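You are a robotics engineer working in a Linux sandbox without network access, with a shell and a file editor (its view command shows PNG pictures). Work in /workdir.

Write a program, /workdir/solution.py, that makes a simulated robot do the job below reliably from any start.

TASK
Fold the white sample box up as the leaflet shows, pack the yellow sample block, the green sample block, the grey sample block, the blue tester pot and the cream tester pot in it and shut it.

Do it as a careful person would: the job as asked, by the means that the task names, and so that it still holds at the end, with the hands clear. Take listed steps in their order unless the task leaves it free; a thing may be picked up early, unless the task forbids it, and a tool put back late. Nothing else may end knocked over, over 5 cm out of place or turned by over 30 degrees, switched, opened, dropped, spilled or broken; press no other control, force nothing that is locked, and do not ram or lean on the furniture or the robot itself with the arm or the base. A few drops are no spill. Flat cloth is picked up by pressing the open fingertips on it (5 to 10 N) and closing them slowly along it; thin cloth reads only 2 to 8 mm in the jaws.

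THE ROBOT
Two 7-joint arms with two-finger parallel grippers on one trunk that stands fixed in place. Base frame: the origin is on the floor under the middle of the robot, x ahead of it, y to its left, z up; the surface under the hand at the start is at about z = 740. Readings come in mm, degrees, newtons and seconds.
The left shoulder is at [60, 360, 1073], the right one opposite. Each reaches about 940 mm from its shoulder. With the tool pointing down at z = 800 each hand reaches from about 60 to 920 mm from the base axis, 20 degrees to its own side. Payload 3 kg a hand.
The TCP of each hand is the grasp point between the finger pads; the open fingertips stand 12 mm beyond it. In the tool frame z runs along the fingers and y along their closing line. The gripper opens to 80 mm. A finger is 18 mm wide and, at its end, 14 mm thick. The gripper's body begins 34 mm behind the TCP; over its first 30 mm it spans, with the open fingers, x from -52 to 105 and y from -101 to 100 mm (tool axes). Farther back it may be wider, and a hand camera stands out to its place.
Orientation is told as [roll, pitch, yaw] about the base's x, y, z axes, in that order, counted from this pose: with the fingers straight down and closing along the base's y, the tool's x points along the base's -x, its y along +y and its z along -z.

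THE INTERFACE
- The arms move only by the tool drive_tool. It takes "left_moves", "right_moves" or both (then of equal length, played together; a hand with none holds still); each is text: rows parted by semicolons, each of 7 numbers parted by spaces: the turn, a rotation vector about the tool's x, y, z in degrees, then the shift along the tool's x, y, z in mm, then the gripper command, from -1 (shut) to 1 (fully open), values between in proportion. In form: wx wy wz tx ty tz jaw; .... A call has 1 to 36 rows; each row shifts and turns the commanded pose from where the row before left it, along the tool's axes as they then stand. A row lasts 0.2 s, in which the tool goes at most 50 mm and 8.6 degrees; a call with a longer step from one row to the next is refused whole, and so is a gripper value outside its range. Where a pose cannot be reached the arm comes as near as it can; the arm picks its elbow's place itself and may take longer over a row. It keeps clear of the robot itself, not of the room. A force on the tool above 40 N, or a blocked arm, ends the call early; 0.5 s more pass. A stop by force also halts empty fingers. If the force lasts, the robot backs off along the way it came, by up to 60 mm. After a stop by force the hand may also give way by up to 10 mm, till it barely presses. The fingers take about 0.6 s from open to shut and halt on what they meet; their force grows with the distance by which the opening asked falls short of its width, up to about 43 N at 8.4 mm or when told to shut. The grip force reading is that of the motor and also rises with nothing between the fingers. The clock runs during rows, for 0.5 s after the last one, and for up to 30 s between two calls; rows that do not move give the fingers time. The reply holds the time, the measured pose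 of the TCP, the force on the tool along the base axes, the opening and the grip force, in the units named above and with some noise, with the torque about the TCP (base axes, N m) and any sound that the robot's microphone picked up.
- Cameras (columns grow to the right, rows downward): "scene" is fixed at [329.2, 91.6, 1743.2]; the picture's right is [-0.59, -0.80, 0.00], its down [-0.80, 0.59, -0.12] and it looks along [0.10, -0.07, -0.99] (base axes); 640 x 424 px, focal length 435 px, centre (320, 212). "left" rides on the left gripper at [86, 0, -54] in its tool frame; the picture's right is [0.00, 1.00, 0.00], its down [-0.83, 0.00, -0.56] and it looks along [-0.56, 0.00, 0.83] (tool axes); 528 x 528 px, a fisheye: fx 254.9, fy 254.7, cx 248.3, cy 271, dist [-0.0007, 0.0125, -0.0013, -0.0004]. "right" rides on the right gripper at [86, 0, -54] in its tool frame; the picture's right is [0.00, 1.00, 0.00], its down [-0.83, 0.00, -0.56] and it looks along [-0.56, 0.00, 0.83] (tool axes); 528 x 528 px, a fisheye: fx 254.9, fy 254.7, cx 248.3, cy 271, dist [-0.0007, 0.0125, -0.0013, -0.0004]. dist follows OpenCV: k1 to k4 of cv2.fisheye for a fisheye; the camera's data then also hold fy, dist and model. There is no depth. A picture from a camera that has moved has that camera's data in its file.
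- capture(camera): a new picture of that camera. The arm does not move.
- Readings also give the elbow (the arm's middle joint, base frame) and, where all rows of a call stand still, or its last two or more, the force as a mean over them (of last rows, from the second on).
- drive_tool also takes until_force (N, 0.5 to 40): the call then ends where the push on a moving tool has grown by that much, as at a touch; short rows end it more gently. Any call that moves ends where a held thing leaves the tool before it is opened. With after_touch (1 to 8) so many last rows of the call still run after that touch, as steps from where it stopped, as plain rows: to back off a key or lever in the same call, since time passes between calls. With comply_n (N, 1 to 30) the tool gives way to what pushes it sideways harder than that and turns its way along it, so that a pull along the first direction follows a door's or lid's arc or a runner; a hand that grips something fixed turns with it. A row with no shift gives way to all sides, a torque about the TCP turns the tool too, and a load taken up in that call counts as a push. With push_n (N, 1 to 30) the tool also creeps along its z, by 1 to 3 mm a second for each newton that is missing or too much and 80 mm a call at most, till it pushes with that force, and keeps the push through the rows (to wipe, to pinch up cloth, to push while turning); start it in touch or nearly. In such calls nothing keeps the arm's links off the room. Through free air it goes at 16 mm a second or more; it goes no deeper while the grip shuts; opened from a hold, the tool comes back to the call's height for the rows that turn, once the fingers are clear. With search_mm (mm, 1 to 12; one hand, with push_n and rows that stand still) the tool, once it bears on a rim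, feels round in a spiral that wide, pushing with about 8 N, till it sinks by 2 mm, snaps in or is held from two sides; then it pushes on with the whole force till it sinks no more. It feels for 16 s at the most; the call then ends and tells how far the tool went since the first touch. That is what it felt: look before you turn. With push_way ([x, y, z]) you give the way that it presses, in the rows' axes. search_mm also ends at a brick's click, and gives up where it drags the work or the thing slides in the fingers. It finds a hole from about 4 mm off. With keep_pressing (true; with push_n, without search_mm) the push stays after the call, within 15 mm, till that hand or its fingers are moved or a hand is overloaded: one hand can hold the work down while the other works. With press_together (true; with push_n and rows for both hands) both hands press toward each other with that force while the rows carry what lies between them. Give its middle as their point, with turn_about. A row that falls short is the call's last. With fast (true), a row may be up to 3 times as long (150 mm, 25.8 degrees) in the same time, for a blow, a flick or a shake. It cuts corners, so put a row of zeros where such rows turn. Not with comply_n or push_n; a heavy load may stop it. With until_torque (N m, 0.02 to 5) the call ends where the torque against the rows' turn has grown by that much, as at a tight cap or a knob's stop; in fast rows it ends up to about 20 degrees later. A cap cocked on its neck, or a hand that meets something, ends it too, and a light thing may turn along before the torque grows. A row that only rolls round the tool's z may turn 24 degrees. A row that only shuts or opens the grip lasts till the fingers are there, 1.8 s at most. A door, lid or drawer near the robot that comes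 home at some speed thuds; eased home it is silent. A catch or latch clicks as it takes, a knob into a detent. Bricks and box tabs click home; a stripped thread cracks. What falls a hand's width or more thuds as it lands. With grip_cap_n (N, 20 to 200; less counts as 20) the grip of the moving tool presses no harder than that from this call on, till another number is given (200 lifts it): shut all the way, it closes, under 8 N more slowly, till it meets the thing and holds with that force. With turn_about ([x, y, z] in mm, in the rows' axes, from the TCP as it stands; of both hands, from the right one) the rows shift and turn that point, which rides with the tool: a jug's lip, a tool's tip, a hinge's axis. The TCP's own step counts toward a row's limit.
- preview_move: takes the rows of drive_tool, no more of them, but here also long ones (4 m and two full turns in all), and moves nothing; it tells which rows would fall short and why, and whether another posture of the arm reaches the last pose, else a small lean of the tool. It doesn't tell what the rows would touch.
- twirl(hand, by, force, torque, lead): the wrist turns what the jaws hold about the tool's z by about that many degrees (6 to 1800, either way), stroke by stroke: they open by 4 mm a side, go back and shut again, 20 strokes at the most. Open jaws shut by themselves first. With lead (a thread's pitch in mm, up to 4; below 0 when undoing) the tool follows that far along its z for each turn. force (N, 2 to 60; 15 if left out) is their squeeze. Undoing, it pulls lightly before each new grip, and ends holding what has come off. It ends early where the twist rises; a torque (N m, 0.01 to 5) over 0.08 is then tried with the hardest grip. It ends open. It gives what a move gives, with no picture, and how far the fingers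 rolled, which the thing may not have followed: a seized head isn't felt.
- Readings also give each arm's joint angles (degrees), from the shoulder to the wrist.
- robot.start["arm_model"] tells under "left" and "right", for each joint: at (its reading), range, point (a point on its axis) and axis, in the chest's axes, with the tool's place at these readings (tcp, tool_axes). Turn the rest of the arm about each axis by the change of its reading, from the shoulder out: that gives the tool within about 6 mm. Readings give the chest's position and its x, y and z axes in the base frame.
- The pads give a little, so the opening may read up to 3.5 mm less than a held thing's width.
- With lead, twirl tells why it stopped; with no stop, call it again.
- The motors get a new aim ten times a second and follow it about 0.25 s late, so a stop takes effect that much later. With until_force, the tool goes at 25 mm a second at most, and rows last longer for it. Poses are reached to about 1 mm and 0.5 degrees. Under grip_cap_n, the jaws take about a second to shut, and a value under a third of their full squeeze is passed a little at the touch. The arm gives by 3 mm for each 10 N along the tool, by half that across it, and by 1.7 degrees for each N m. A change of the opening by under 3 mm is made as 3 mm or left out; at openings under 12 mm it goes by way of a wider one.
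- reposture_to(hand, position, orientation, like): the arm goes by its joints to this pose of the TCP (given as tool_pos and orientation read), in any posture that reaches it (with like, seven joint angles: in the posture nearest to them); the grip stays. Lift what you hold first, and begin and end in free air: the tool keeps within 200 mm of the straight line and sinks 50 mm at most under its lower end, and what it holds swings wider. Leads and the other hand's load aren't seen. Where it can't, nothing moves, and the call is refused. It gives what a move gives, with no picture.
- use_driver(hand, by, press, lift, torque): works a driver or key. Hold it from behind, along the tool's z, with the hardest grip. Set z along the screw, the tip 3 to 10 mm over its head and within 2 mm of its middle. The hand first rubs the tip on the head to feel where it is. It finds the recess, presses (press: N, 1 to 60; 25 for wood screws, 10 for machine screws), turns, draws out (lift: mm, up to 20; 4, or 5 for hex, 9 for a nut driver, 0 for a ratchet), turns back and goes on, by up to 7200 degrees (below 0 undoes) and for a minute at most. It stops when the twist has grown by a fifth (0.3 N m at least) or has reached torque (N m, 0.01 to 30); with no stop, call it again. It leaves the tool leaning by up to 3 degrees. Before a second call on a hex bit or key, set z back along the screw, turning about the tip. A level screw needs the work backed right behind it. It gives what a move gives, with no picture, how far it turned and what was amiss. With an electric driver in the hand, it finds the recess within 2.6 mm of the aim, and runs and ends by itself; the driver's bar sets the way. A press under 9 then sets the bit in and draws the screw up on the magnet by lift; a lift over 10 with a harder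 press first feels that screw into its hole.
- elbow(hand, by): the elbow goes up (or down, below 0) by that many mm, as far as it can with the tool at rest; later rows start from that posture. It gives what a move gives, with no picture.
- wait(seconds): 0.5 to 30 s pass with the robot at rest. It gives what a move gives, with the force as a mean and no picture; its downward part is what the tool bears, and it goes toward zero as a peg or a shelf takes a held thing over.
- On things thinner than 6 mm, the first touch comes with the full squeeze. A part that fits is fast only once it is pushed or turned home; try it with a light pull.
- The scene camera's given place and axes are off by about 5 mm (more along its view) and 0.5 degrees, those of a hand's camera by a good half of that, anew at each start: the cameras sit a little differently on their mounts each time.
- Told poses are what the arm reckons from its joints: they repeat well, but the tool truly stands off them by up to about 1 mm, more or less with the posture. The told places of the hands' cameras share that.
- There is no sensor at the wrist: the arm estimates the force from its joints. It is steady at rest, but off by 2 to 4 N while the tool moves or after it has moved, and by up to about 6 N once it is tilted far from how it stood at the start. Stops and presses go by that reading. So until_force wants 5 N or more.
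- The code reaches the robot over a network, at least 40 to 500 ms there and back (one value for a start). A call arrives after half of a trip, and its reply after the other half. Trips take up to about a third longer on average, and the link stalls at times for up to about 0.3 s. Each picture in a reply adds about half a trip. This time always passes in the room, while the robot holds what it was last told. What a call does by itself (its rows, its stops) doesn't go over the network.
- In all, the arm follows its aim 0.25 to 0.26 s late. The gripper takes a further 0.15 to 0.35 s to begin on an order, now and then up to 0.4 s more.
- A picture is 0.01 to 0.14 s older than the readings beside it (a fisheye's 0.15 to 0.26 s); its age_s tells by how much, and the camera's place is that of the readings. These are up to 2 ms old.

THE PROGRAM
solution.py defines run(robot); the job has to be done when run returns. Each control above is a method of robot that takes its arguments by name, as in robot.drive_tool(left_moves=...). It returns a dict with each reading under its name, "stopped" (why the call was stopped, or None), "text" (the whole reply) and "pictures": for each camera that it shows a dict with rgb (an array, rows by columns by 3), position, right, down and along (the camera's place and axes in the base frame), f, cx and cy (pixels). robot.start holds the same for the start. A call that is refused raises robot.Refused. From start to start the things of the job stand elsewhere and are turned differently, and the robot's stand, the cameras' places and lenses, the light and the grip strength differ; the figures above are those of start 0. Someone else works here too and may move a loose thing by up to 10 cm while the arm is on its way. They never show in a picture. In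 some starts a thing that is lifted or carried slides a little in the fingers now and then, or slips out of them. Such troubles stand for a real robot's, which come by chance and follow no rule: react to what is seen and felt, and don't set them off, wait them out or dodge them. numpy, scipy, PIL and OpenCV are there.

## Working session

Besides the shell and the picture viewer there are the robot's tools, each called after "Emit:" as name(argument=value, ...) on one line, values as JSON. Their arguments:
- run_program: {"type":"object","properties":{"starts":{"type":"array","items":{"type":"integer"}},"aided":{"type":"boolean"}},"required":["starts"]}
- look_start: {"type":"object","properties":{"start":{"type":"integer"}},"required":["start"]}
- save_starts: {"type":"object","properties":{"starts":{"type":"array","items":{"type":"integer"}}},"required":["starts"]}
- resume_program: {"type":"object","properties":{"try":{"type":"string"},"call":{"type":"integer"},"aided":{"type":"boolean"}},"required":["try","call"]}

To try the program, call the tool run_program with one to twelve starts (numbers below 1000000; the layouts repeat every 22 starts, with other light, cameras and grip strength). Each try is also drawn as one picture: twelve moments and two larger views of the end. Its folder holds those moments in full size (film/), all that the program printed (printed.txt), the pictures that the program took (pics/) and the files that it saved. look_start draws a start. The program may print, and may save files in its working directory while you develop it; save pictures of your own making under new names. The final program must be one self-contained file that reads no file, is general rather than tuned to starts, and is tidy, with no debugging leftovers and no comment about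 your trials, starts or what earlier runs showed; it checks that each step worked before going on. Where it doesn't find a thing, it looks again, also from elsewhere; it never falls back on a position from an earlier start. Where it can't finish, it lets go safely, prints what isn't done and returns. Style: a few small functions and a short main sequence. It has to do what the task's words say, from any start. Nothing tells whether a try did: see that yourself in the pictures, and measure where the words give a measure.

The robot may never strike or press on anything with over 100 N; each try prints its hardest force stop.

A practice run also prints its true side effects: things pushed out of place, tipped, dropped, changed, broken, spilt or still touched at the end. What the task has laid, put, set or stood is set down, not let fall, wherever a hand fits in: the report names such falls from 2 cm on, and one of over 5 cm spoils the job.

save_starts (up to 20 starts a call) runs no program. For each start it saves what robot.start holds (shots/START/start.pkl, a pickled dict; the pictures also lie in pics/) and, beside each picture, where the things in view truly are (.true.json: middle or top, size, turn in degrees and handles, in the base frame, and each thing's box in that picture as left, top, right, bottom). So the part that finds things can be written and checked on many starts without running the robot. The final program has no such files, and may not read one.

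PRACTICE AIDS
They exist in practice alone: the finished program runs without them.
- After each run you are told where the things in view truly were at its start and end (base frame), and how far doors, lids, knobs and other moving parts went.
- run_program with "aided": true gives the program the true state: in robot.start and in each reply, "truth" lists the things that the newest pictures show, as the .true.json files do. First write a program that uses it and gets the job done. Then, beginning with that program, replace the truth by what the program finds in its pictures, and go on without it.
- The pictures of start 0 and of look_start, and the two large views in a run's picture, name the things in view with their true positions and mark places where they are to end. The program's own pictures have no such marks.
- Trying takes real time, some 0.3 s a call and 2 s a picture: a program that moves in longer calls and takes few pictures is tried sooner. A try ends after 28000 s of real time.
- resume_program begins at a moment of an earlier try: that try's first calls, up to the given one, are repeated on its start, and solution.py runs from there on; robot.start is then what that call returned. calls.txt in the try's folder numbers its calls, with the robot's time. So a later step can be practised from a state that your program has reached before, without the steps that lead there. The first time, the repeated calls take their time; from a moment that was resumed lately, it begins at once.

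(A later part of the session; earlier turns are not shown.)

View /tmp/a.png

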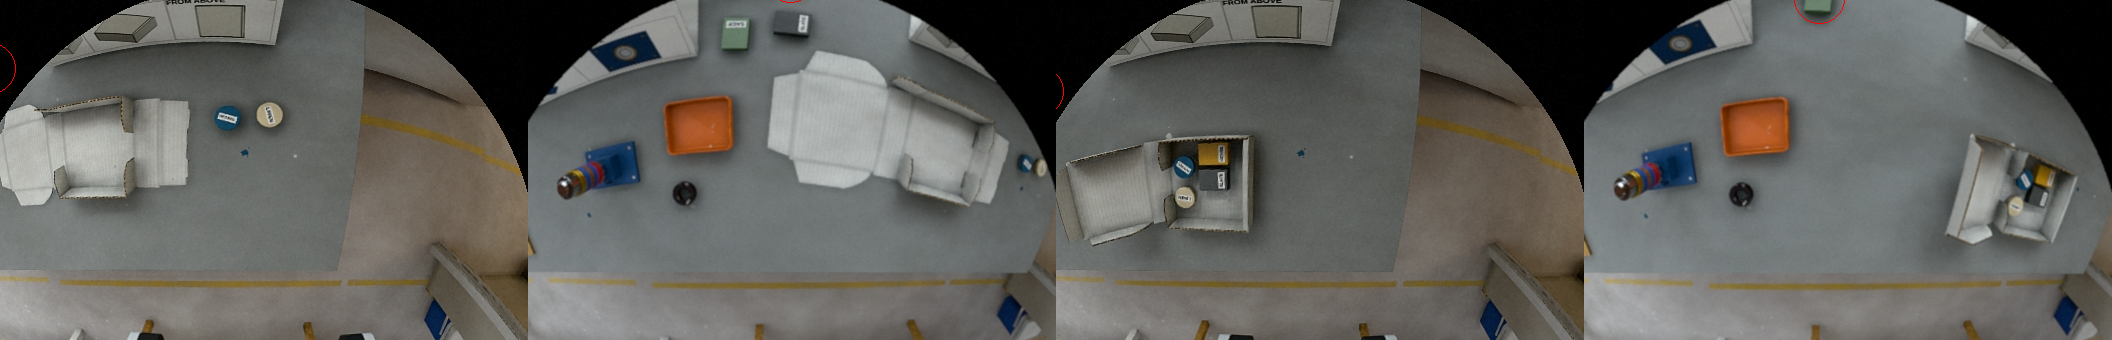

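```bash
cd /workdir && grep -n "bright\b\|\.hue\|pale\|\.like\|View\.\(white\|card\)" src/*.py dev/hook.py dev/dry2.py | head; cat dall | head -20; timeout 500 env N=0 ./dall 14 12 2>&1 | tail -8 | cut -c1-200; python3 dev/evf.py green r_3 2>&1 | tail -3; ./mk; cp -r src bak/src_ctx16a
```

```text
#!/bin/bash
# mock over layouts
echo "$@" | tr ' ' '\n' | OMP_NUM_THREADS=1 xargs -P2 -I{} sh -c 'timeout 900 python3 dev/dry2.py {} > /tmp/dry{}.txt 2>&1'
for s in "$@"; do grep -v '^   ' /tmp/dry$s.txt | tail -${N:-5} | cut -c1-${W:-330}; grep '^   [0-9R]' /tmp/dry$s.txt | cut -c1-110 | head -${N:-5}; done
[(0, -40, 0, 0), (0, 0, -40, 0)] 
  true r1018:0.79 r8:0.93 r18:0.96 r1003:0.96 r1057:0.96 r1069:0.97 
  false r1083:0.12 [ 689. -185.] r1009:0.11 [682. 119.] r8:0.11 [724. 114.] r1018:0.11 [ 784. -103.] r1069:0.10 [ 548. -127.] r18:0.10 [622.  95.]
```

```bash
cd /workdir && tail -3 /tmp/dry14.txt | cut -c1-200; tail -3 /tmp/dry12.txt | cut -c1-200; python3 -m pyflakes solution.py 2>&1 | head
```

```text
RESULT 14 14 side -1 leaf [727, -2, -89.0] ok {'shift': 3, 'slide': 2, 'carry_tray': 2}
   13 pack/take | leaf 7 lbody@ld19;
   2 fold_side/take | leaf 8 rplate@rd19;
   15 pack/take | arm -8 plate/l7@rr373;
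   15 pack/put | leaf 9 lcam@ld89;
python3.13: No module named pyflakes
```

Emit:
run_program(starts=[1076,1079,1101,1111,1114,1116,1117,1119], aided=true)

```text
start 1076: the program ran to its end; ended at 2250 s after 1045 calls; force stops 2, the hardest at 40 N; side effects: none; picture: runs/102_start1076/film.png
truly, at the start (base frame, mm): white sample box middle [744.0, 167.0, 742.0], turned -10.0 degrees; yellow sample block middle [533.0, 152.0, 749.0], turned 63.0 degrees; white sample box inside top [744.0, 168.0, 743.0], turned -10.0 degrees; green sample block middle [572.0, 378.0, 749.0], turned 165.0 degrees; grey sample block middle [531.0, -108.0, 749.0], turned 29.0 degrees; blue tester pot middle [504.0, 32.0, 749.0], turned 66.0 degrees; cream tester pot middle [535.0, 237.0, 749.0], turned -178.0 degrees; utility room door lever middle [284.0, 641.0, 1021.0], turned to -0.0 degrees (shut 0.0, open 40.0); leaflet middle [351.0, 144.0, 873.0], turned 93.0 degrees; white sample box left front ear middle [622.0, 78.0, 742.0], turned to 0.0 degrees (shut 90.0, open 0.0); white sample box left lid wing middle [685.0, 388.0, 741.0], turned to 0.0 degrees (shut 90.0, open 0.0); white sample box left back ear middle [658.0, 288.0, 742.0], turned to -0.0 degrees (shut 90.0, open 0.0); white sample box inner wall middle [717.0, 10.0, 742.0], turned to 0.0 degrees (shut 90.0, open 0.0); white sample box wall top middle [721.0, 36.0, 742.0], turned to 0.0 degrees (shut 90.0, open 0.0); sprayer pump barrel middle [346.0, -343.0, 815.0], turned 120.0 degrees; white sample box front wall middle [726.0, 63.0, 742.0], turned to 0.0 degrees (shut 90.0, open 0.0)
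truly, at the end (base frame, mm): white sample box inside top [650.0, -124.0, 743.0], turned 3.0 degrees; white sample box wall top middle [654.0, -204.0, 788.0], turned to 91.3 degrees (shut 90.0, open 0.0); white sample box front wall middle [654.0, -207.0, 765.0], turned to 89.4 degrees (shut 90.0, open 0.0); white sample box inner wall middle [654.0, -200.0, 765.0], turned to 87.8 degrees (shut 90.0, open 0.0); white sample box lid flap middle [654.0, -195.0, 765.0], turned to 85.3 degrees (shut 90.0, open 0.0); white sample box lid middle [650.0, -118.0, 786.0], turned to 94.4 degrees (shut 90.0, open 0.0); white sample box right lid wing middle [728.0, -117.0, 768.0], turned to 88.6 degrees (shut 90.0, open 0.0); white sample box right side middle [732.0, -122.0, 765.0], turned to 89.6 degrees (shut 90.0, open 0.0); orange scrap tray middle [610.0, -430.0, 752.0], turned 90.0 degrees; white sample box left lid wing middle [573.0, -124.0, 768.0], turned to 87.9 degrees (shut 90.0, open 0.0); white sample box left side middle [569.0, -129.0, 765.0], turned to 89.7 degrees (shut 90.0, open 0.0); worn piston seal middle [730.0, -470.0, 747.0], turned 90.0 degrees; brass gland middle [660.0, -620.0, 855.0], turned 90.0 degrees; blue packing ring middle [660.0, -620.0, 843.0], turned 90.0 degrees; leather packing ring middle [660.0, -620.0, 832.0], turned 90.0 degrees; blue packing ring middle [660.0, -620.0, 821.0], turned 90.0 degrees
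truly, parts that move: utility room door lever turns from 0 (shut) to 40 (open) degrees: -0 at the start, -0 to -0 on the way, -0 at the end; white sample box left front ear turns from 90 (shut) to 0 (open) degrees: 0 at the start, -22.9 to 146.4 on the way, 89.6 at the end; white sample box left lid wing turns from 90 (shut) to 0 (open) degrees: 0 at the start, 0 to 155 on the way, 87.9 at the end; white sample box left back ear turns from 90 (shut) to 0 (open) degrees: -0 at the start, -22.9 to 145.8 on the way, 89.4 at the end; white sample box inner wall turns from 90 (shut) to 0 (open) degrees: 0 at the start, -1.2 to 103.1 on the way, 87.8 at the end; white sample box wall top turns from 90 (shut) to 0 (open) degrees: 0 at the start, -0.3 to 97.8 on the way, 91.3 at the end; white sample box front wall turns from 90 (shut) to 0 (open) degrees: 0 at the start, -1.6 to 90.6 on the way, 89.4 at the end; white sample box left side turns from 90 (shut) to 0 (open) degrees: -0 at the start, -0 to 144.2 on the way, 89.7 at the end
10 Trouble: the left arm was held up
18 END 1045 lfe=90 lbe=85 ls=90 rfe=90 rs=89 rbe=85 fw=89 wt=91 iw=88 tilt=0 bw=37 lf=85 llw=88 rlw=89 l=94

start 1079: the program ran to its end; ended at 1701 s after 757 calls; force stops 0; side effects: none; picture: runs/102_start1079/film.png
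truly, at the start (base frame, mm): white sample box middle [734.0, 65.0, 742.0], turned 164.0 degrees; yellow sample block middle [447.0, -153.0, 749.0], turned -168.0 degrees; white sample box inside top [734.0, 63.0, 743.0], turned 164.0 degrees; green sample block middle [523.0, 7.0, 749.0], turned -103.0 degrees; grey sample block middle [545.0, 124.0, 749.0], turned 68.0 degrees; blue tester pot middle [599.0, 259.0, 749.0], turned 72.0 degrees; cream tester pot middle [594.0, 326.0, 749.0], turned 15.0 degrees; white sample box lid middle [680.0, -133.0, 741.0], turned to 0.1 degrees (shut 90.0, open 0.0); white sample box right lid wing middle [587.0, -111.0, 741.0], turned to 0.0 degrees (shut 90.0, open 0.0); white sample box back wall middle [706.0, -37.0, 742.0], turned to -0.1 degrees (shut 90.0, open 0.0); white sample box lid flap middle [654.0, -225.0, 741.0], turned to -0.0 degrees (shut 90.0, open 0.0); white sample box left lid wing middle [770.0, -162.0, 741.0], turned to 0.0 degrees (shut 90.0, open 0.0); white sample box right back ear middle [605.0, -8.0, 742.0], turned to -0.0 degrees (shut 90.0, open 0.0); white sample box left back ear middle [808.0, -64.0, 742.0], turned to -0.0 degrees (shut 90.0, open 0.0); white sample box right side middle [633.0, 93.0, 742.0], turned to -0.0 degrees (shut 90.0, open 0.0); white sample box right front ear middle [662.0, 196.0, 742.0], turned to 0.0 degrees (shut 90.0, open 0.0)
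truly, at the end (base frame, mm): white sample box middle [648.0, 165.0, 742.0], turned 175.0 degrees; yellow sample block middle [429.0, -171.0, 749.0], turned 175.0 degrees; white sample box inside top [648.0, 164.0, 743.0], turned 175.0 degrees; green sample block middle [446.0, -259.0, 749.0], turned -99.0 degrees; grey sample block middle [356.0, -177.0, 749.0], turned -94.0 degrees; blue tester pot middle [526.0, 397.0, 749.0], turned 69.0 degrees; cream tester pot middle [594.0, 326.0, 749.0], turned 15.0 degrees; white sample box wall top middle [654.0, 244.0, 789.0], turned to 89.7 degrees (shut 90.0, open 0.0); white sample box left front ear middle [706.0, 239.0, 765.0], turned to 89.6 degrees (shut 90.0, open 0.0); white sample box front wall middle [654.0, 247.0, 765.0], turned to 89.4 degrees (shut 90.0, open 0.0); white sample box inner wall middle [654.0, 240.0, 765.0], turned to 89.4 degrees (shut 90.0, open 0.0); white sample box right front ear middle [602.0, 248.0, 765.0], turned to 89.6 degrees (shut 90.0, open 0.0); white sample box left side middle [729.0, 159.0, 765.0], turned to 89.2 degrees (shut 90.0, open 0.0); white sample box right side middle [566.0, 172.0, 765.0], turned to 89.2 degrees (shut 90.0, open 0.0); orange scrap tray middle [610.0, -430.0, 752.0], turned 90.0 degrees; brass gland middle [660.0, -620.0, 855.0], turned 90.0 degrees
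truly, parts that move: white sample box lid turns from 90 (shut) to 0 (open) degrees: 0.1 at the start, 0 to 0.3 on the way, 0 at the end; white sample box right lid wing turns from 90 (shut) to 0 (open) degrees: 0 at the start, 0 to 0.1 on the way, 0.1 at the end; white sample box back wall turns from 90 (shut) to 0 (open) degrees: -0.1 at the start, -0.2 to 0.3 on the way, -0 at the end; white sample box lid flap turns from 90 (shut) to 0 (open) degrees: -0 at the start, -0 to 0.1 on the way, 0 at the end; white sample box left lid wing turns from 90 (shut) to 0 (open) degrees: 0 at the start, 0 to 0.1 on the way, 0.1 at the end; white sample box right back ear turns from 90 (shut) to 0 (open) degrees: -0 at the start, -24.1 to 146.2 on the way, 86.2 at the end; white sample box left back ear turns from 90 (shut) to 0 (open) degrees: -0 at the start, -12.2 to 145.5 on the way, 85.9 at the end; white sample box right side turns from 90 (shut) to 0 (open) degrees: -0 at the start, -0 to 144.7 on the way, 89.2 at the end
8 Trouble: a sample slipped out of the fingers
8 Trouble: there is no place where the hands have room
8 Trouble: there is no place where the hands have room
8 Trouble: there is no place where the hands have room
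8 Trouble: there is no place where the hands have room
8 Trouble: there is no place where the hands have room
8 Trouble: there is no place where the hands have room
8 Trouble: there is no place where the hands have room
8 Trouble: there is no place where the hands have room
8 FAILED AssertionError() []
8 END 757 rfe=90 rbe=85 rs=89 lfe=90 ls=89 lbe=86 fw=89 iw=89 wt=90

start 1101: the program ran to its end; ended at 2235 s after 1142 calls; force stops 1, the hardest at 40 N; side effects: none; picture: runs/102_start1101/film.png
truly, at the start (base frame, mm): white sample box middle [734.0, 65.0, 742.0], turned 164.0 degrees; yellow sample block middle [447.0, -153.0, 749.0], turned -168.0 degrees; white sample box inside top [734.0, 63.0, 743.0], turned 164.0 degrees; green sample block middle [523.0, 7.0, 749.0], turned -103.0 degrees; grey sample block middle [545.0, 124.0, 749.0], turned 68.0 degrees; blue tester pot middle [599.0, 259.0, 749.0], turned 72.0 degrees; cream tester pot middle [594.0, 326.0, 749.0], turned 15.0 degrees; leaflet middle [356.0, 133.0, 873.0], turned 85.0 degrees; white sample box lid middle [680.0, -133.0, 741.0], turned to 0.1 degrees (shut 90.0, open 0.0); white sample box right front ear middle [662.0, 196.0, 742.0], turned to 0.0 degrees (shut 90.0, open 0.0); white sample box back wall middle [706.0, -37.0, 742.0], turned to -0.1 degrees (shut 90.0, open 0.0); white sample box right lid wing middle [587.0, -111.0, 741.0], turned to 0.0 degrees (shut 90.0, open 0.0); white sample box left lid wing middle [770.0, -162.0, 741.0], turned to 0.0 degrees (shut 90.0, open 0.0); white sample box lid flap middle [654.0, -225.0, 741.0], turned to -0.0 degrees (shut 90.0, open 0.0); white sample box right back ear middle [605.0, -8.0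, 742.0], turned to -0.0 degrees (shut 90.0, open 0.0); white sample box left back ear middle [808.0, -64.0, 742.0], turned to -0.0 degrees (shut 90.0, open 0.0)
truly, at the end (base frame, mm): white sample box inside top [645.0, 121.0, 743.0], turned 176.0 degrees; white sample box wall top middle [651.0, 201.0, 789.0], turned to 89.8 degrees (shut 90.0, open 0.0); white sample box front wall middle [651.0, 205.0, 765.0], turned to 89.4 degrees (shut 90.0, open 0.0); white sample box inner wall middle [651.0, 198.0, 765.0], turned to 89.3 degrees (shut 90.0, open 0.0); white sample box lid flap middle [650.0, 193.0, 764.0], turned to 85.2 degrees (shut 90.0, open 0.0); white sample box lid middle [645.0, 116.0, 786.0], turned to 94.5 degrees (shut 90.0, open 0.0); white sample box left lid wing middle [722.0, 113.0, 768.0], turned to 88.9 degrees (shut 90.0, open 0.0); white sample box left side middle [727.0, 117.0, 765.0], turned to 89.6 degrees (shut 90.0, open 0.0); orange scrap tray middle [610.0, -430.0, 752.0], turned 90.0 degrees; white sample box right lid wing middle [567.0, 124.0, 768.0], turned to 88.2 degrees (shut 90.0, open 0.0); worn piston seal middle [730.0, -470.0, 747.0], turned 90.0 degrees; brass gland middle [660.0, -620.0, 855.0], turned 90.0 degrees; white sample box right side middle [564.0, 129.0, 765.0], turned to 89.8 degrees (shut 90.0, open 0.0); blue packing ring middle [660.0, -620.0, 843.0], turned 90.0 degrees; leather packing ring middle [660.0, -620.0, 832.0], turned 90.0 degrees; blue packing ring middle [660.0, -620.0, 821.0], turned 90.0 degrees
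truly, parts that move: white sample box lid turns from 90 (shut) to 0 (open) degrees: 0.1 at the start, -0.8 to 94.5 on the way, 94.5 at the end; white sample box right front ear turns from 90 (shut) to 0 (open) degrees: 0 at the start, -23 to 145.4 on the way, 89.6 at the end; white sample box back wall turns from 90 (shut) to 0 (open) degrees: -0.1 at the start, -1.4 to 90.5 on the way, 87.4 at the end; white sample box right lid wing turns from 90 (shut) to 0 (open) degrees: 0 at the start, 0 to 159.2 on the way, 88.2 at the end; white sample box left lid wing turns from 90 (shut) to 0 (open) degrees: 0 at the start, 0 to 152.9 on the way, 88.9 at the end; white sample box lid flap turns from 90 (shut) to 0 (open) degrees: -0 at the start, -0 to 122.7 on the way, 85.2 at the end; white sample box right back ear turns from 90 (shut) to 0 (open) degrees: -0 at the start, -22.9 to 146.2 on the way, 89.4 at the end; white sample box left back ear turns from 90 (shut) to 0 (open) degrees: -0 at the start, -11.9 to 143.3 on the way, 89.4 at the end
1 Trouble: the right arm has no room
2 Trouble: the yellow sample block was not grasped
2 Trouble: a sample slipped out of the fingers
18 END 1142 rfe=90 rbe=86 rs=90 lfe=90 ls=89 lbe=85 fw=89 wt=90 iw=89 tilt=0 bw=37 lf=85 rlw=88 llw=89 l=94

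start 1111: the program ran to its end; ended at 1996 s after 892 calls; force stops 1, the hardest at 40 N; side effects: none; picture: runs/102_start1111/film.png
truly, at the start (base frame, mm): white sample box middle [461.0, 41.0, 741.0], turned 154.0 degrees; yellow sample block middle [668.0, 218.0, 749.0], turned 6.0 degrees; white sample box inside top [460.0, 39.0, 743.0], turned 154.0 degrees; green sample block middle [668.0, 98.0, 749.0], turned -149.0 degrees; grey sample block middle [688.0, -5.0, 749.0], turned -94.0 degrees; blue tester pot middle [661.0, -265.0, 749.0], turned -92.0 degrees; cream tester pot middle [640.0, -79.0, 749.0], turned 112.0 degrees; white sample box left lid wing middle [454.0, -188.0, 741.0], turned to 0.0 degrees (shut 90.0, open 0.0); white sample box inner wall middle [531.0, 183.0, 741.0], turned to 0.0 degrees (shut 90.0, open 0.0); white sample box left back ear middle [509.0, -100.0, 741.0], turned to 0.0 degrees (shut 90.0, open 0.0); white sample box wall top middle [519.0, 159.0, 741.0], turned to -0.0 degrees (shut 90.0, open 0.0); white sample box lid middle [370.0, -143.0, 741.0], turned to 0.0 degrees (shut 90.0, open 0.0); white sample box front wall middle [507.0, 135.0, 741.0], turned to -0.0 degrees (shut 90.0, open 0.0); white sample box right front ear middle [414.0, 183.0, 741.0], turned to -0.0 degrees (shut 90.0, open 0.0); white sample box lid flap middle [328.0, -229.0, 741.0], turned to 0.0 degrees (shut 90.0, open 0.0); white sample box back wall middle [414.0, -54.0, 741.0], turned to -0.0 degrees (shut 90.0, open 0.0)
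truly, at the end (base frame, mm): white sample box inside top [471.0, 125.0, 743.0], turned -179.0 degrees; white sample box wall top middle [469.0, 205.0, 788.0], turned to 90.9 degrees (shut 90.0, open 0.0); white sample box front wall middle [469.0, 208.0, 765.0], turned to 89.4 degrees (shut 90.0, open 0.0); white sample box inner wall middle [469.0, 201.0, 765.0], turned to 88.2 degrees (shut 90.0, open 0.0); white sample box lid flap middle [469.0, 197.0, 764.0], turned to 85.1 degrees (shut 90.0, open 0.0); white sample box left side middle [553.0, 128.0, 765.0], turned to 89.6 degrees (shut 90.0, open 0.0); white sample box left lid wing middle [549.0, 124.0, 768.0], turned to 87.8 degrees (shut 90.0, open 0.0); white sample box lid middle [471.0, 119.0, 786.0], turned to 94.5 degrees (shut 90.0, open 0.0); utility room door lever middle [916.0, -541.0, 1021.0], turned to -0.0 degrees (shut 0.0, open 40.0); sprayer pump barrel middle [854.0, 443.0, 815.0], turned -60.0 degrees; orange scrap tray middle [590.0, 530.0, 752.0], turned -90.0 degrees
truly, parts that move: white sample box left lid wing turns from 90 (shut) to 0 (open) degrees: 0 at the start, 0 to 150.6 on the way, 87.8 at the end; white sample box inner wall turns from 90 (shut) to 0 (open) degrees: 0 at the start, -1.1 to 102.8 on the way, 88.2 at the end; white sample box left back ear turns from 90 (shut) to 0 (open) degrees: 0 at the start, -17.3 to 146.6 on the way, 89.4 at the end; white sample box wall top turns from 90 (shut) to 0 (open) degrees: -0 at the start, -0.3 to 98.2 on the way, 90.9 at the end; white sample box lid turns from 90 (shut) to 0 (open) degrees: 0 at the start, -0.6 to 94.5 on the way, 94.5 at the end; white sample box front wall turns from 90 (shut) to 0 (open) degrees: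 -0 at the start, -1.1 to 90.6 on the way, 89.4 at the end; white sample box right front ear turns from 90 (shut) to 0 (open) degrees: -0 at the start, -25.7 to 146 on the way, 89.6 at the end; white sample box lid flap turns from 90 (shut) to 0 (open) degrees: 0 at the start, 0 to 119.5 on the way, 85.1 at the end
1 Trouble: the cream tester pot was not grasped
18 END 892 rfe=90 lbe=86 lfe=90 rbe=86 rs=89 ls=89 fw=89 iw=88 wt=91 tilt=0 bw=40 lf=85 rlw=89 llw=88 l=94

start 1114: the program ran to its end; ended at 1938 s after 864 calls; force stops 0; side effects: none; picture: runs/102_start1114/film.png
truly, at the start (base frame, mm): white sample box middle [455.0, 200.0, 742.0], turned -170.0 degrees; yellow sample block middle [669.0, 190.0, 749.0], turned -148.0 degrees; white sample box inside top [455.0, 198.0, 743.0], turned -170.0 degrees; green sample block middle [636.0, 106.0, 749.0], turned -107.0 degrees; grey sample block middle [667.0, -13.0, 749.0], turned -68.0 degrees; blue tester pot middle [554.0, -249.0, 749.0], turned -3.0 degrees; cream tester pot middle [601.0, -166.0, 749.0], turned -112.0 degrees; white sample box left side middle [558.0, 219.0, 742.0], turned to -0.0 degrees (shut 90.0, open 0.0); white sample box lid flap middle [507.0, -96.0, 741.0], turned to -0.0 degrees (shut 90.0, open 0.0); white sample box left front ear middle [539.0, 324.0, 742.0], turned to 0.0 degrees (shut 90.0, open 0.0); white sample box left back ear middle [576.0, 115.0, 742.0], turned to -0.0 degrees (shut 90.0, open 0.0); white sample box front wall middle [436.0, 304.0, 742.0], turned to 0.0 degrees (shut 90.0, open 0.0); white sample box wall top middle [432.0, 330.0, 742.0], turned to 0.0 degrees (shut 90.0, open 0.0); white sample box lid middle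 [491.0, -2.0, 741.0], turned to 0.1 degrees (shut 90.0, open 0.0); white sample box inner wall middle [427.0, 356.0, 742.0], turned to 0.0 degrees (shut 90.0, open 0.0); white sample box right lid wing middle [397.0, -22.0, 741.0], turned to 0.0 degrees (shut 90.0, open 0.0)
truly, at the end (base frame, mm): white sample box inside top [468.0, 122.0, 743.0], turned -180.0 degrees; white sample box wall top middle [468.0, 203.0, 789.0], turned to 90.2 degrees (shut 90.0, open 0.0); white sample box front wall middle [468.0, 206.0, 765.0], turned to 89.4 degrees (shut 90.0, open 0.0); white sample box lid flap middle [468.0, 194.0, 768.0], turned to 86.5 degrees (shut 90.0, open 0.0); white sample box inner wall middle [468.0, 199.0, 765.0], turned to 88.9 degrees (shut 90.0, open 0.0); white sample box left lid wing middle [546.0, 120.0, 770.0], turned to 88.8 degrees (shut 90.0, open 0.0); white sample box left side middle [550.0, 124.0, 765.0], turned to 89.5 degrees (shut 90.0, open 0.0); white sample box lid middle [468.0, 117.0, 788.0], turned to 93.1 degrees (shut 90.0, open 0.0); utility room door lever middle [916.0, -541.0, 1021.0], turned to -0.0 degrees (shut 0.0, open 40.0); sprayer pump barrel middle [854.0, 443.0, 815.0], turned -60.0 degrees; orange scrap tray middle [590.0, 530.0, 752.0], turned -90.0 degrees
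truly, parts that move: white sample box left side turns from 90 (shut) to 0 (open) degrees: -0 at the start, -0 to 140.4 on the way, 89.5 at the end; white sample box lid flap turns from 90 (shut) to 0 (open) degrees: -0 at the start, -0 to 124.1 on the way, 86.5 at the end; white sample box left front ear turns from 90 (shut) to 0 (open) degrees: 0 at the start, -12.3 to 147.7 on the way, 89.6 at the end; white sample box left back ear turns from 90 (shut) to 0 (open) degrees: -0 at the start, -12.2 to 146.1 on the way, 89.4 at the end; white sample box front wall turns from 90 (shut) to 0 (open) degrees: 0 at the start, -1.5 to 90.6 on the way, 89.4 at the end; white sample box wall top turns from 90 (shut) to 0 (open) degrees: 0 at the start, -0.3 to 97.9 on the way, 90.2 at the end; white sample box lid turns from 90 (shut) to 0 (open) degrees: 0.1 at the start, -0.5 to 93.1 on the way, 93.1 at the end; white sample box inner wall turns from 90 (shut) to 0 (open) degrees: 0 at the start, -1.3 to 104.3 on the way, 88.9 at the end
13 Trouble: the yellow sample block was not grasped
18 END 864 rbe=85 rfe=90 rs=89 lfe=90 ls=89 lbe=87 fw=89 iw=90 wt=90 tilt=0 bw=41 rlw=88 llw=89 lf=86 l=93

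start 1116: the program ran to its end; ended at 1612 s after 802 calls; force stops 1, the hardest at 40 N; side effects: none; picture: runs/102_start1116/film.png
truly, at the start (base frame, mm): white sample box middle [470.0, 126.0, 741.0], turned -161.0 degrees; yellow sample block middle [630.0, 253.0, 749.0], turned 22.0 degrees; white sample box inside top [470.0, 124.0, 743.0], turned -161.0 degrees; green sample block middle [816.0, 247.0, 749.0], turned 10.0 degrees; grey sample block middle [635.0, -34.0, 752.0], turned -180.0 degrees; blue tester pot middle [654.0, -265.0, 749.0], turned 109.0 degrees; cream tester pot middle [674.0, -187.0, 749.0], turned -84.0 degrees; white sample box lid flap middle [567.0, -159.0, 741.0], turned to 0.0 degrees (shut 90.0, open 0.0); white sample box right lid wing middle [447.0, -102.0, 741.0], turned to 0.0 degrees (shut 90.0, open 0.0); white sample box lid middle [536.0, -68.0, 741.0], turned to 0.0 degrees (shut 90.0, open 0.0); white sample box right back ear middle [405.0, -7.0, 741.0], turned to 0.0 degrees (shut 90.0, open 0.0); white sample box left lid wing middle [627.0, -40.0, 741.0], turned to -0.0 degrees (shut 90.0, open 0.0); white sample box back wall middle [504.0, 26.0, 741.0], turned to -0.0 degrees (shut 90.0, open 0.0); white sample box left front ear middle [534.0, 262.0, 741.0], turned to -0.0 degrees (shut 90.0, open 0.0); orange scrap tray middle [590.0, 530.0, 752.0], turned -90.0 degrees; white sample box inner wall middle [418.0, 276.0, 741.0], turned to -0.0 degrees (shut 90.0, open 0.0)
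truly, at the end (base frame, mm): white sample box middle [471.0, 124.0, 741.0], turned 177.0 degrees; white sample box inside top [471.0, 122.0, 743.0], turned 177.0 degrees; white sample box wall top middle [476.0, 202.0, 789.0], turned to 90.0 degrees (shut 90.0, open 0.0); white sample box front wall middle [476.0, 206.0, 765.0], turned to 89.4 degrees (shut 90.0, open 0.0); white sample box inner wall middle [476.0, 198.0, 765.0], turned to 89.1 degrees (shut 90.0, open 0.0); white sample box lid flap middle [476.0, 194.0, 764.0], turned to 85.0 degrees (shut 90.0, open 0.0); white sample box left side middle [553.0, 119.0, 765.0], turned to 89.6 degrees (shut 90.0, open 0.0); white sample box left lid wing middle [548.0, 115.0, 768.0], turned to 88.9 degrees (shut 90.0, open 0.0); white sample box lid middle [471.0, 117.0, 786.0], turned to 94.6 degrees (shut 90.0, open 0.0); utility room door lever middle [916.0, -541.0, 1021.0], turned to -0.0 degrees (shut 0.0, open 40.0); sprayer pump barrel middle [854.0, 443.0, 815.0], turned -60.0 degrees; orange scrap tray middle [590.0, 530.0, 752.0], turned -90.0 degrees
truly, parts that move: white sample box lid flap turns from 90 (shut) to 0 (open) degrees: 0 at the start, 0 to 118.7 on the way, 85 at the end; white sample box right lid wing turns from 90 (shut) to 0 (open) degrees: 0 at the start, 0 to 156.7 on the way, 88.6 at the end; white sample box lid turns from 90 (shut) to 0 (open) degrees: 0 at the start, -0.5 to 94.6 on the way, 94.6 at the end; white sample box right back ear turns from 90 (shut) to 0 (open) degrees: 0 at the start, -23.8 to 145.9 on the way, 89.4 at the end; white sample box left lid wing turns from 90 (shut) to 0 (open) degrees: -0 at the start, -0 to 155.1 on the way, 88.9 at the end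; white sample box back wall turns from 90 (shut) to 0 (open) degrees: -0 at the start, -1.9 to 90.5 on the way, 87.4 at the end; white sample box left front ear turns from 90 (shut) to 0 (open) degrees: -0 at the start, -19.5 to 145.8 on the way, 89.6 at the end; white sample box inner wall turns from 90 (shut) to 0 (open) degrees: -0 at the start, -1.2 to 109.8 on the way, 89.1 at the end
18 END 802 lbe=85 lfe=90 rbe=86 rfe=90 rs=89 ls=89 fw=89 iw=89 wt=90 tilt=0 bw=40 lf=85 rlw=89 llw=89 l=95

start 1117: the program ran to its end; ended at 2003 s after 924 calls; force stops 0; side effects: none; picture: runs/102_start1117/film.png
truly, at the start (base frame, mm): white sample box middle [432.0, -18.0, 742.0], turned -157.0 degrees; yellow sample block middle [678.0, 219.0, 749.0], turned -110.0 degrees; white sample box inside top [432.0, -19.0, 743.0], turned -157.0 degrees; green sample block middle [594.0, 139.0, 749.0], turned 38.0 degrees; grey sample block middle [670.0, 30.0, 749.0], turned -107.0 degrees; blue tester pot middle [678.0, -103.0, 749.0], turned 101.0 degrees; cream tester pot middle [681.0, -223.0, 749.0], turned 150.0 degrees; white sample box left front ear middle [487.0, 122.0, 742.0], turned to 0.0 degrees (shut 90.0, open 0.0); white sample box inner wall middle [370.0, 129.0, 742.0], turned to 0.0 degrees (shut 90.0, open 0.0); white sample box wall top middle [380.0, 104.0, 742.0], turned to 0.0 degrees (shut 90.0, open 0.0); white sample box front wall middle [391.0, 80.0, 742.0], turned to 0.0 degrees (shut 90.0, open 0.0); white sample box left side middle [528.0, 23.0, 742.0], turned to -0.0 degrees (shut 90.0, open 0.0); white sample box left lid wing middle [600.0, -173.0, 741.0], turned to 0.0 degrees (shut 90.0, open 0.0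); white sample box lid flap middle [548.0, -295.0, 741.0], turned to -0.0 degrees (shut 90.0, open 0.0); orange scrap tray middle [590.0, 530.0, 752.0], turned -90.0 degrees; white sample box lid middle [511.0, -207.0, 741.0], turned to 0.1 degrees (shut 90.0, open 0.0)
truly, at the end (base frame, mm): white sample box inside top [471.0, 127.0, 743.0], turned -179.0 degrees; white sample box wall top middle [471.0, 207.0, 788.0], turned to 91.5 degrees (shut 90.0, open 0.0); white sample box front wall middle [471.0, 211.0, 765.0], turned to 89.4 degrees (shut 90.0, open 0.0); white sample box inner wall middle [471.0, 203.0, 765.0], turned to 87.6 degrees (shut 90.0, open 0.0); white sample box lid flap middle [471.0, 199.0, 763.0], turned to 85.1 degrees (shut 90.0, open 0.0); white sample box left side middle [553.0, 130.0, 765.0], turned to 89.6 degrees (shut 90.0, open 0.0); white sample box left lid wing middle [549.0, 125.0, 767.0], turned to 88.2 degrees (shut 90.0, open 0.0); white sample box lid middle [471.0, 122.0, 785.0], turned to 94.6 degrees (shut 90.0, open 0.0); utility room door lever middle [916.0, -541.0, 1021.0], turned to -0.0 degrees (shut 0.0, open 40.0); sprayer pump barrel middle [854.0, 443.0, 815.0], turned -60.0 degrees; orange scrap tray middle [590.0, 530.0, 752.0], turned -90.0 degrees
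truly, parts that move: white sample box left front ear turns from 90 (shut) to 0 (open) degrees: 0 at the start, -17.8 to 146.4 on the way, 89.6 at the end; white sample box inner wall turns from 90 (shut) to 0 (open) degrees: 0 at the start, -1.2 to 100.1 on the way, 87.6 at the end; white sample box wall top turns from 90 (shut) to 0 (open) degrees: 0 at the start, -0.3 to 97.9 on the way, 91.5 at the end; white sample box front wall turns from 90 (shut) to 0 (open) degrees: 0 at the start, -2 to 90.6 on the way, 89.4 at the end; white sample box left side turns from 90 (shut) to 0 (open) degrees: -0 at the start, -0 to 142.3 on the way, 89.6 at the end; white sample box left lid wing turns from 90 (shut) to 0 (open) degrees: 0 at the start, 0 to 153.3 on the way, 88.2 at the end; white sample box lid flap turns from 90 (shut) to 0 (open) degrees: -0 at the start, -0 to 123.6 on the way, 85.1 at the end; white sample box lid turns from 90 (shut) to 0 (open) degrees: 0.1 at the start, -0.4 to 94.6 on the way, 94.6 at the end
2 Trouble: the grey sample block was not grasped
6 Trouble: the grey sample block is not where it was
6 Trouble: the grey sample block is not where it was
18 END 924 rs=89 lbe=87 lfe=90 rbe=87 rfe=90 ls=89 fw=89 iw=89 wt=92 tilt=0 bw=41 lf=85 rlw=88 llw=88 l=95

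start 1119: the program ran to its end; ended at 1883 s after 828 calls; force stops 0; side effects: none; picture: runs/102_start1119/film.png
truly, at the start (base frame, mm): white sample box middle [456.0, 62.0, 742.0], turned -15.0 degrees; yellow sample block middle [719.0, 262.0, 749.0], turned -54.0 degrees; white sample box inside top [456.0, 63.0, 743.0], turned -15.0 degrees; green sample block middle [674.0, 175.0, 749.0], turned -164.0 degrees; grey sample block middle [629.0, -9.0, 749.0], turned -87.0 degrees; blue tester pot middle [610.0, -144.0, 749.0], turned -71.0 degrees; cream tester pot middle [682.0, -265.0, 749.0], turned -111.0 degrees; white sample box right lid wing middle [602.0, 238.0, 741.0], turned to 0.0 degrees (shut 90.0, open 0.0); white sample box lid middle [509.0, 260.0, 741.0], turned to 0.1 degrees (shut 90.0, open 0.0); white sample box lid flap middle [534.0, 352.0, 741.0], turned to -0.0 degrees (shut 90.0, open 0.0); white sample box right back ear middle [585.0, 136.0, 742.0], turned to -0.0 degrees (shut 90.0, open 0.0); white sample box right front ear middle [530.0, -69.0, 742.0], turned to 0.0 degrees (shut 90.0, open 0.0); white sample box back wall middle [483.0, 163.0, 742.0], turned to -0.1 degrees (shut 90.0, open 0.0); white sample box inner wall middle [415.0, -91.0, 742.0], turned to 0.0 degrees (shut 90.0, open 0.0); white sample box wall top middle [422.0, -66.0, 742.0], turned to 0.0 degrees (shut 90.0, open 0.0); white sample box left lid wing middle [418.0, 288.0, 741.0], turned to 0.0 degrees (shut 90.0, open 0.0)
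truly, at the end (base frame, mm): white sample box inside top [470.0, -122.0, 743.0], turned -2.0 degrees; white sample box wall top middle [467.0, -202.0, 788.0], turned to 92.0 degrees (shut 90.0, open 0.0); white sample box front wall middle [467.0, -205.0, 765.0], turned to 89.4 degrees (shut 90.0, open 0.0); white sample box inner wall middle [467.0, -198.0, 765.0], turned to 87.2 degrees (shut 90.0, open 0.0); white sample box lid flap middle [468.0, -194.0, 763.0], turned to 85.1 degrees (shut 90.0, open 0.0); white sample box right side middle [552.0, -127.0, 765.0], turned to 89.6 degrees (shut 90.0, open 0.0); white sample box right lid wing middle [548.0, -122.0, 767.0], turned to 88.3 degrees (shut 90.0, open 0.0); white sample box lid middle [471.0, -117.0, 785.0], turned to 94.6 degrees (shut 90.0, open 0.0); utility room door lever middle [916.0, -541.0, 1021.0], turned to -0.0 degrees (shut 0.0, open 40.0); sprayer pump barrel middle [854.0, 443.0, 815.0], turned -60.0 degrees; orange scrap tray middle [590.0, 530.0, 752.0], turned -90.0 degrees
truly, parts that move: white sample box right lid wing turns from 90 (shut) to 0 (open) degrees: 0 at the start, 0 to 152.3 on the way, 88.3 at the end; white sample box lid turns from 90 (shut) to 0 (open) degrees: 0.1 at the start, -0.4 to 94.6 on the way, 94.6 at the end; white sample box lid flap turns from 90 (shut) to 0 (open) degrees: -0 at the start, -0 to 124 on the way, 85.1 at the end; white sample box right back ear turns from 90 (shut) to 0 (open) degrees: -0 at the start, -15 to 145.9 on the way, 89.4 at the end; white sample box right front ear turns from 90 (shut) to 0 (open) degrees: 0 at the start, -15 to 146 on the way, 89.6 at the end; white sample box back wall turns from 90 (shut) to 0 (open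) degrees: -0.1 at the start, -0.9 to 90.5 on the way, 87.8 at the end; white sample box inner wall turns from 90 (shut) to 0 (open) degrees: 0 at the start, -1.1 to 109 on the way, 87.2 at the end; white sample box wall top turns from 90 (shut) to 0 (open) degrees: 0 at the start, -0.2 to 97.9 on the way, 92 at the end
1 Trouble: the grey sample block was not grasped
18 END 828 lbe=86 lfe=90 ls=89 rfe=90 rs=89 rbe=87 fw=89 iw=87 wt=92 tilt=0 bw=41 lf=85 llw=89 rlw=88 l=95
```

```bash
cd /workdir && ./pq 102 1079 7 8 | cut -c1-200; for s in 1101 1111 1114 1117 1119; do echo "-- $s"; grep -B2 -A4 "not grasped\|not where" runs/102_start$s/log.txt | grep -v "^==\| box " | cut -c1-140; done; grep -h '!!' runs/102_start*/log.txt | cut -c1-250
```

```text
== 7 fold the front wall t=1124 cpu=264
 499 box [628.7 -1.4 -5.3] 120:0.73 (0.7 -1.4 -0.3) lbe=84
 >> 539 ['heard: click, click']
== 8 fold the back wall up t=1246 cpu=277
 558 box [630. -2.9 -5.5] 120:0.83 (0.0 -0.9 -0.5) fw=89 iw=89 lfe=90 rbe=85 wt=90
 took green right 57.2 green(1.0 -1.2 1.5)
 !! 568 ['put:713', 'g:1398'] stopped in row 5 (right hand): the held thing left the tool; the comma [] [0, 13, 7, 92, -2, 74, 8] [-28, 61, 66, 118, -60, 57, -93]
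Trouble: a sample slipped out of the fingers
 580 box [629.7 -2.8 -5.3] 120:0.83 (-0.3 -0.8 -0.3) lbe=86 rfe=90 rs=89
 took green right 56.5 green(-1.7 -0.9 1.1)
 604 box [630.3 -2.8 -5.4] 120:0.83 (0.3 -0.8 -0.4)
 took blue left 40.7 blue(0.5 -1.8 -74.1)
 628 box [630. -2.9 -5.4] 120:0.83 (0.0 -0.9 -0.4) ls=89
 649 box [648.2 163.8 -4.6] 120:0.69 (0.2 -1.2 0.4)
 items 5 grey(235.5 406.2 -79.6)
 656 box [648.5 163.9 -4.7] 120:0.70 (0.5 -1.1 0.3)
 items 5 grey(236.1 405.9 -80.4)
Trouble: there is no place where the hands have room
 663 box [648.4 164. -4.7] 120:0.71 (0.4 -0.9 0.3)
 items 5 grey(229.5 406.9 89.4)
 670 box [647.8 164. -4.5] 120:0.71 (-0.2 -0.9 0.5)
 items 5 grey(229.0 406.9 90.0)
Trouble: there is no place where the hands have room
 677 box [649.4 164.2 -5. ] 120:0.70 (1.4 -0.8 0.0)
 items 5 grey(235.6 405.9 -79.9)
 684 box [648.3 164. -4.7] 120:0.68 (0.3 -0.9 0.3)
 items 5 grey(229.9 405.9 80.3)
Trouble: there is no place where the hands have room
 691 box [647.9 164. -4.6] 120:0.70 (-0.1 -0.9 0.4)
 items 5 grey(229.0 406.7 89.4)
 698 box [648.3 163.9 -4.7] 120:0.70 (0.3 -1.1 0.3)
 items 5 grey(236.1 405.7 -80.1)
Trouble: there is no place where the hands have room
 705 box [648.2 163.9 -4.6] 120:0.70 (0.2 -1.1 0.4)
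 items 5 grey(236.2 406.4 -79.8)
 712 box [647.8 163.9 -4.6] 120:0.71 (-0.2 -1.1 0.4)
 items 5 grey(234.2 406.5 -82.1)
Trouble: there is no place where the hands have room
 719 box [647.7 163.9 -4.5] 120:0.70 (-0.3 -1.1 0.5)
 items 5 grey(235.6 405.7 -80.4)
 726 box [648.3 163.9 -4.7] 120:0.70 (0.3 -1.1 0.3)
 items 5 grey(235.3 405.9 -79.9)
Trouble: there is no place where the hands have room
 733 box [647.7 164.2 -4.6] 120:0.70 (-0.3 -0.8 0.4)
 items 5 grey(236.3 405.7 -80.2)
 740 box [648.3 164. -4.7] 120:0.69 (0.3 -0.9 0.3)
 items 5 grey(236.1 405.7 -80.6)
Trouble: there is no place where the hands have room
 747 box [646.9 163.8 -4.4] 120:0.70 (-1.1 -1.2 0.6)
 items 5 grey(236.1 406.0 -81.6)
 754 box [648. 164. -4.6] 120:0.69 (0.0 -0.9 0.4)
 items 5 grey(235.3 407.9 -78.6)
Trouble: there is no place where the hands have room
FAILED AssertionError() []

END 757 rfe=90 rbe=85 rs=89 lfe=90 ls=89 lbe=86 fw=89 iw=89 wt=90
-- 1101
Trouble: the yellow sample block was not grasped
    items 5 yellow(96.0 28.5 -2.2)
    took yellow sample block right 39.5 yellow(3.3 -1.9 0.6)
-- 1111
Trouble: the cream tester pot was not grasped
    took cream tester pot right 40.6 cream(1.0 -0.6 80.2)
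-- 1114
Trouble: the yellow sample block was not grasped
    took yellow sample block left 54.5 yellow(-2.2 0.5 -1.5)
-- 1117
    items 5 green(-1.7 -6.1 2.7)
Trouble: the grey sample block was not grasped
    items 5 green(-2.2 -6.3 0.4) grey(-1.0 -35.3 0.2)
--
    items 5 green(-2.6 -5.5 4.3) grey(-286.5 -118.7 85.2)
Trouble: the grey sample block is not where it was
    items 5 grey(-286.1 -119.7 86.7)
Trouble: the grey sample block is not where it was
    >> call 484 ['heard: click, click']
-- 1119
Trouble: the grey sample block was not grasped
    took blue tester pot right 40.3 blue(-1.8 -1.9 59.5)
    !! call 249 ['grip:325', 'g:1398'] stopped in row 1 (right hand): the force on the tool passed its limit  [] [-1, 59, 34, 85, -23, 38, -51] [-29, 68, 59, 107, -72, 52, -28]
    !! call 626 ['scoop:1033', 'g:1398'] stopped in row 14 (right hand): the force on the tool passed its limit [] [-1, 40, 26, 120, -4, 21, -64] [4, 64, 33, 74, -38, 52, -46]
    !! call 568 ['put:713', 'g:1398'] stopped in row 5 (right hand): the held thing left the tool; the comma [] [0, 13, 7, 92, -2, 74, 8] [-28, 61, 66, 118, -60, 57, -93]
    !! call 199 ['put:713', 'g:1398'] stopped in row 16 (right hand): the held thing left the tool; the comm [] [-1, 14, 8, 92, -2, 74, 7] [69, 40, -56, 133, 60, 39, -11]
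    !! call 316 ['grip:325', 'g:1398'] stopped in row 2 (left hand): the force on the tool passed its limit a [] [8, 42, 19, 113, -17, 27, -60] [-1, 56, 32, 89, -22, 35, -48]
    !! call 446 ['press:1166', 'g:1398'] stopped in row 12 (left hand): the force on the tool passed its limit  [] [-27, 52, 51, 120, -65, 42, -111] [-32, 58, 65, 124, -72, 51, -12]
    !! call 349 ['press:1166', 'g:1398'] stopped in row 10 (left hand): the force on the tool passed its limit  [] [-28, 50, 52, 124, -66, 40, -109] [-35, 60, 68, 127, -75, 53, -9]
```

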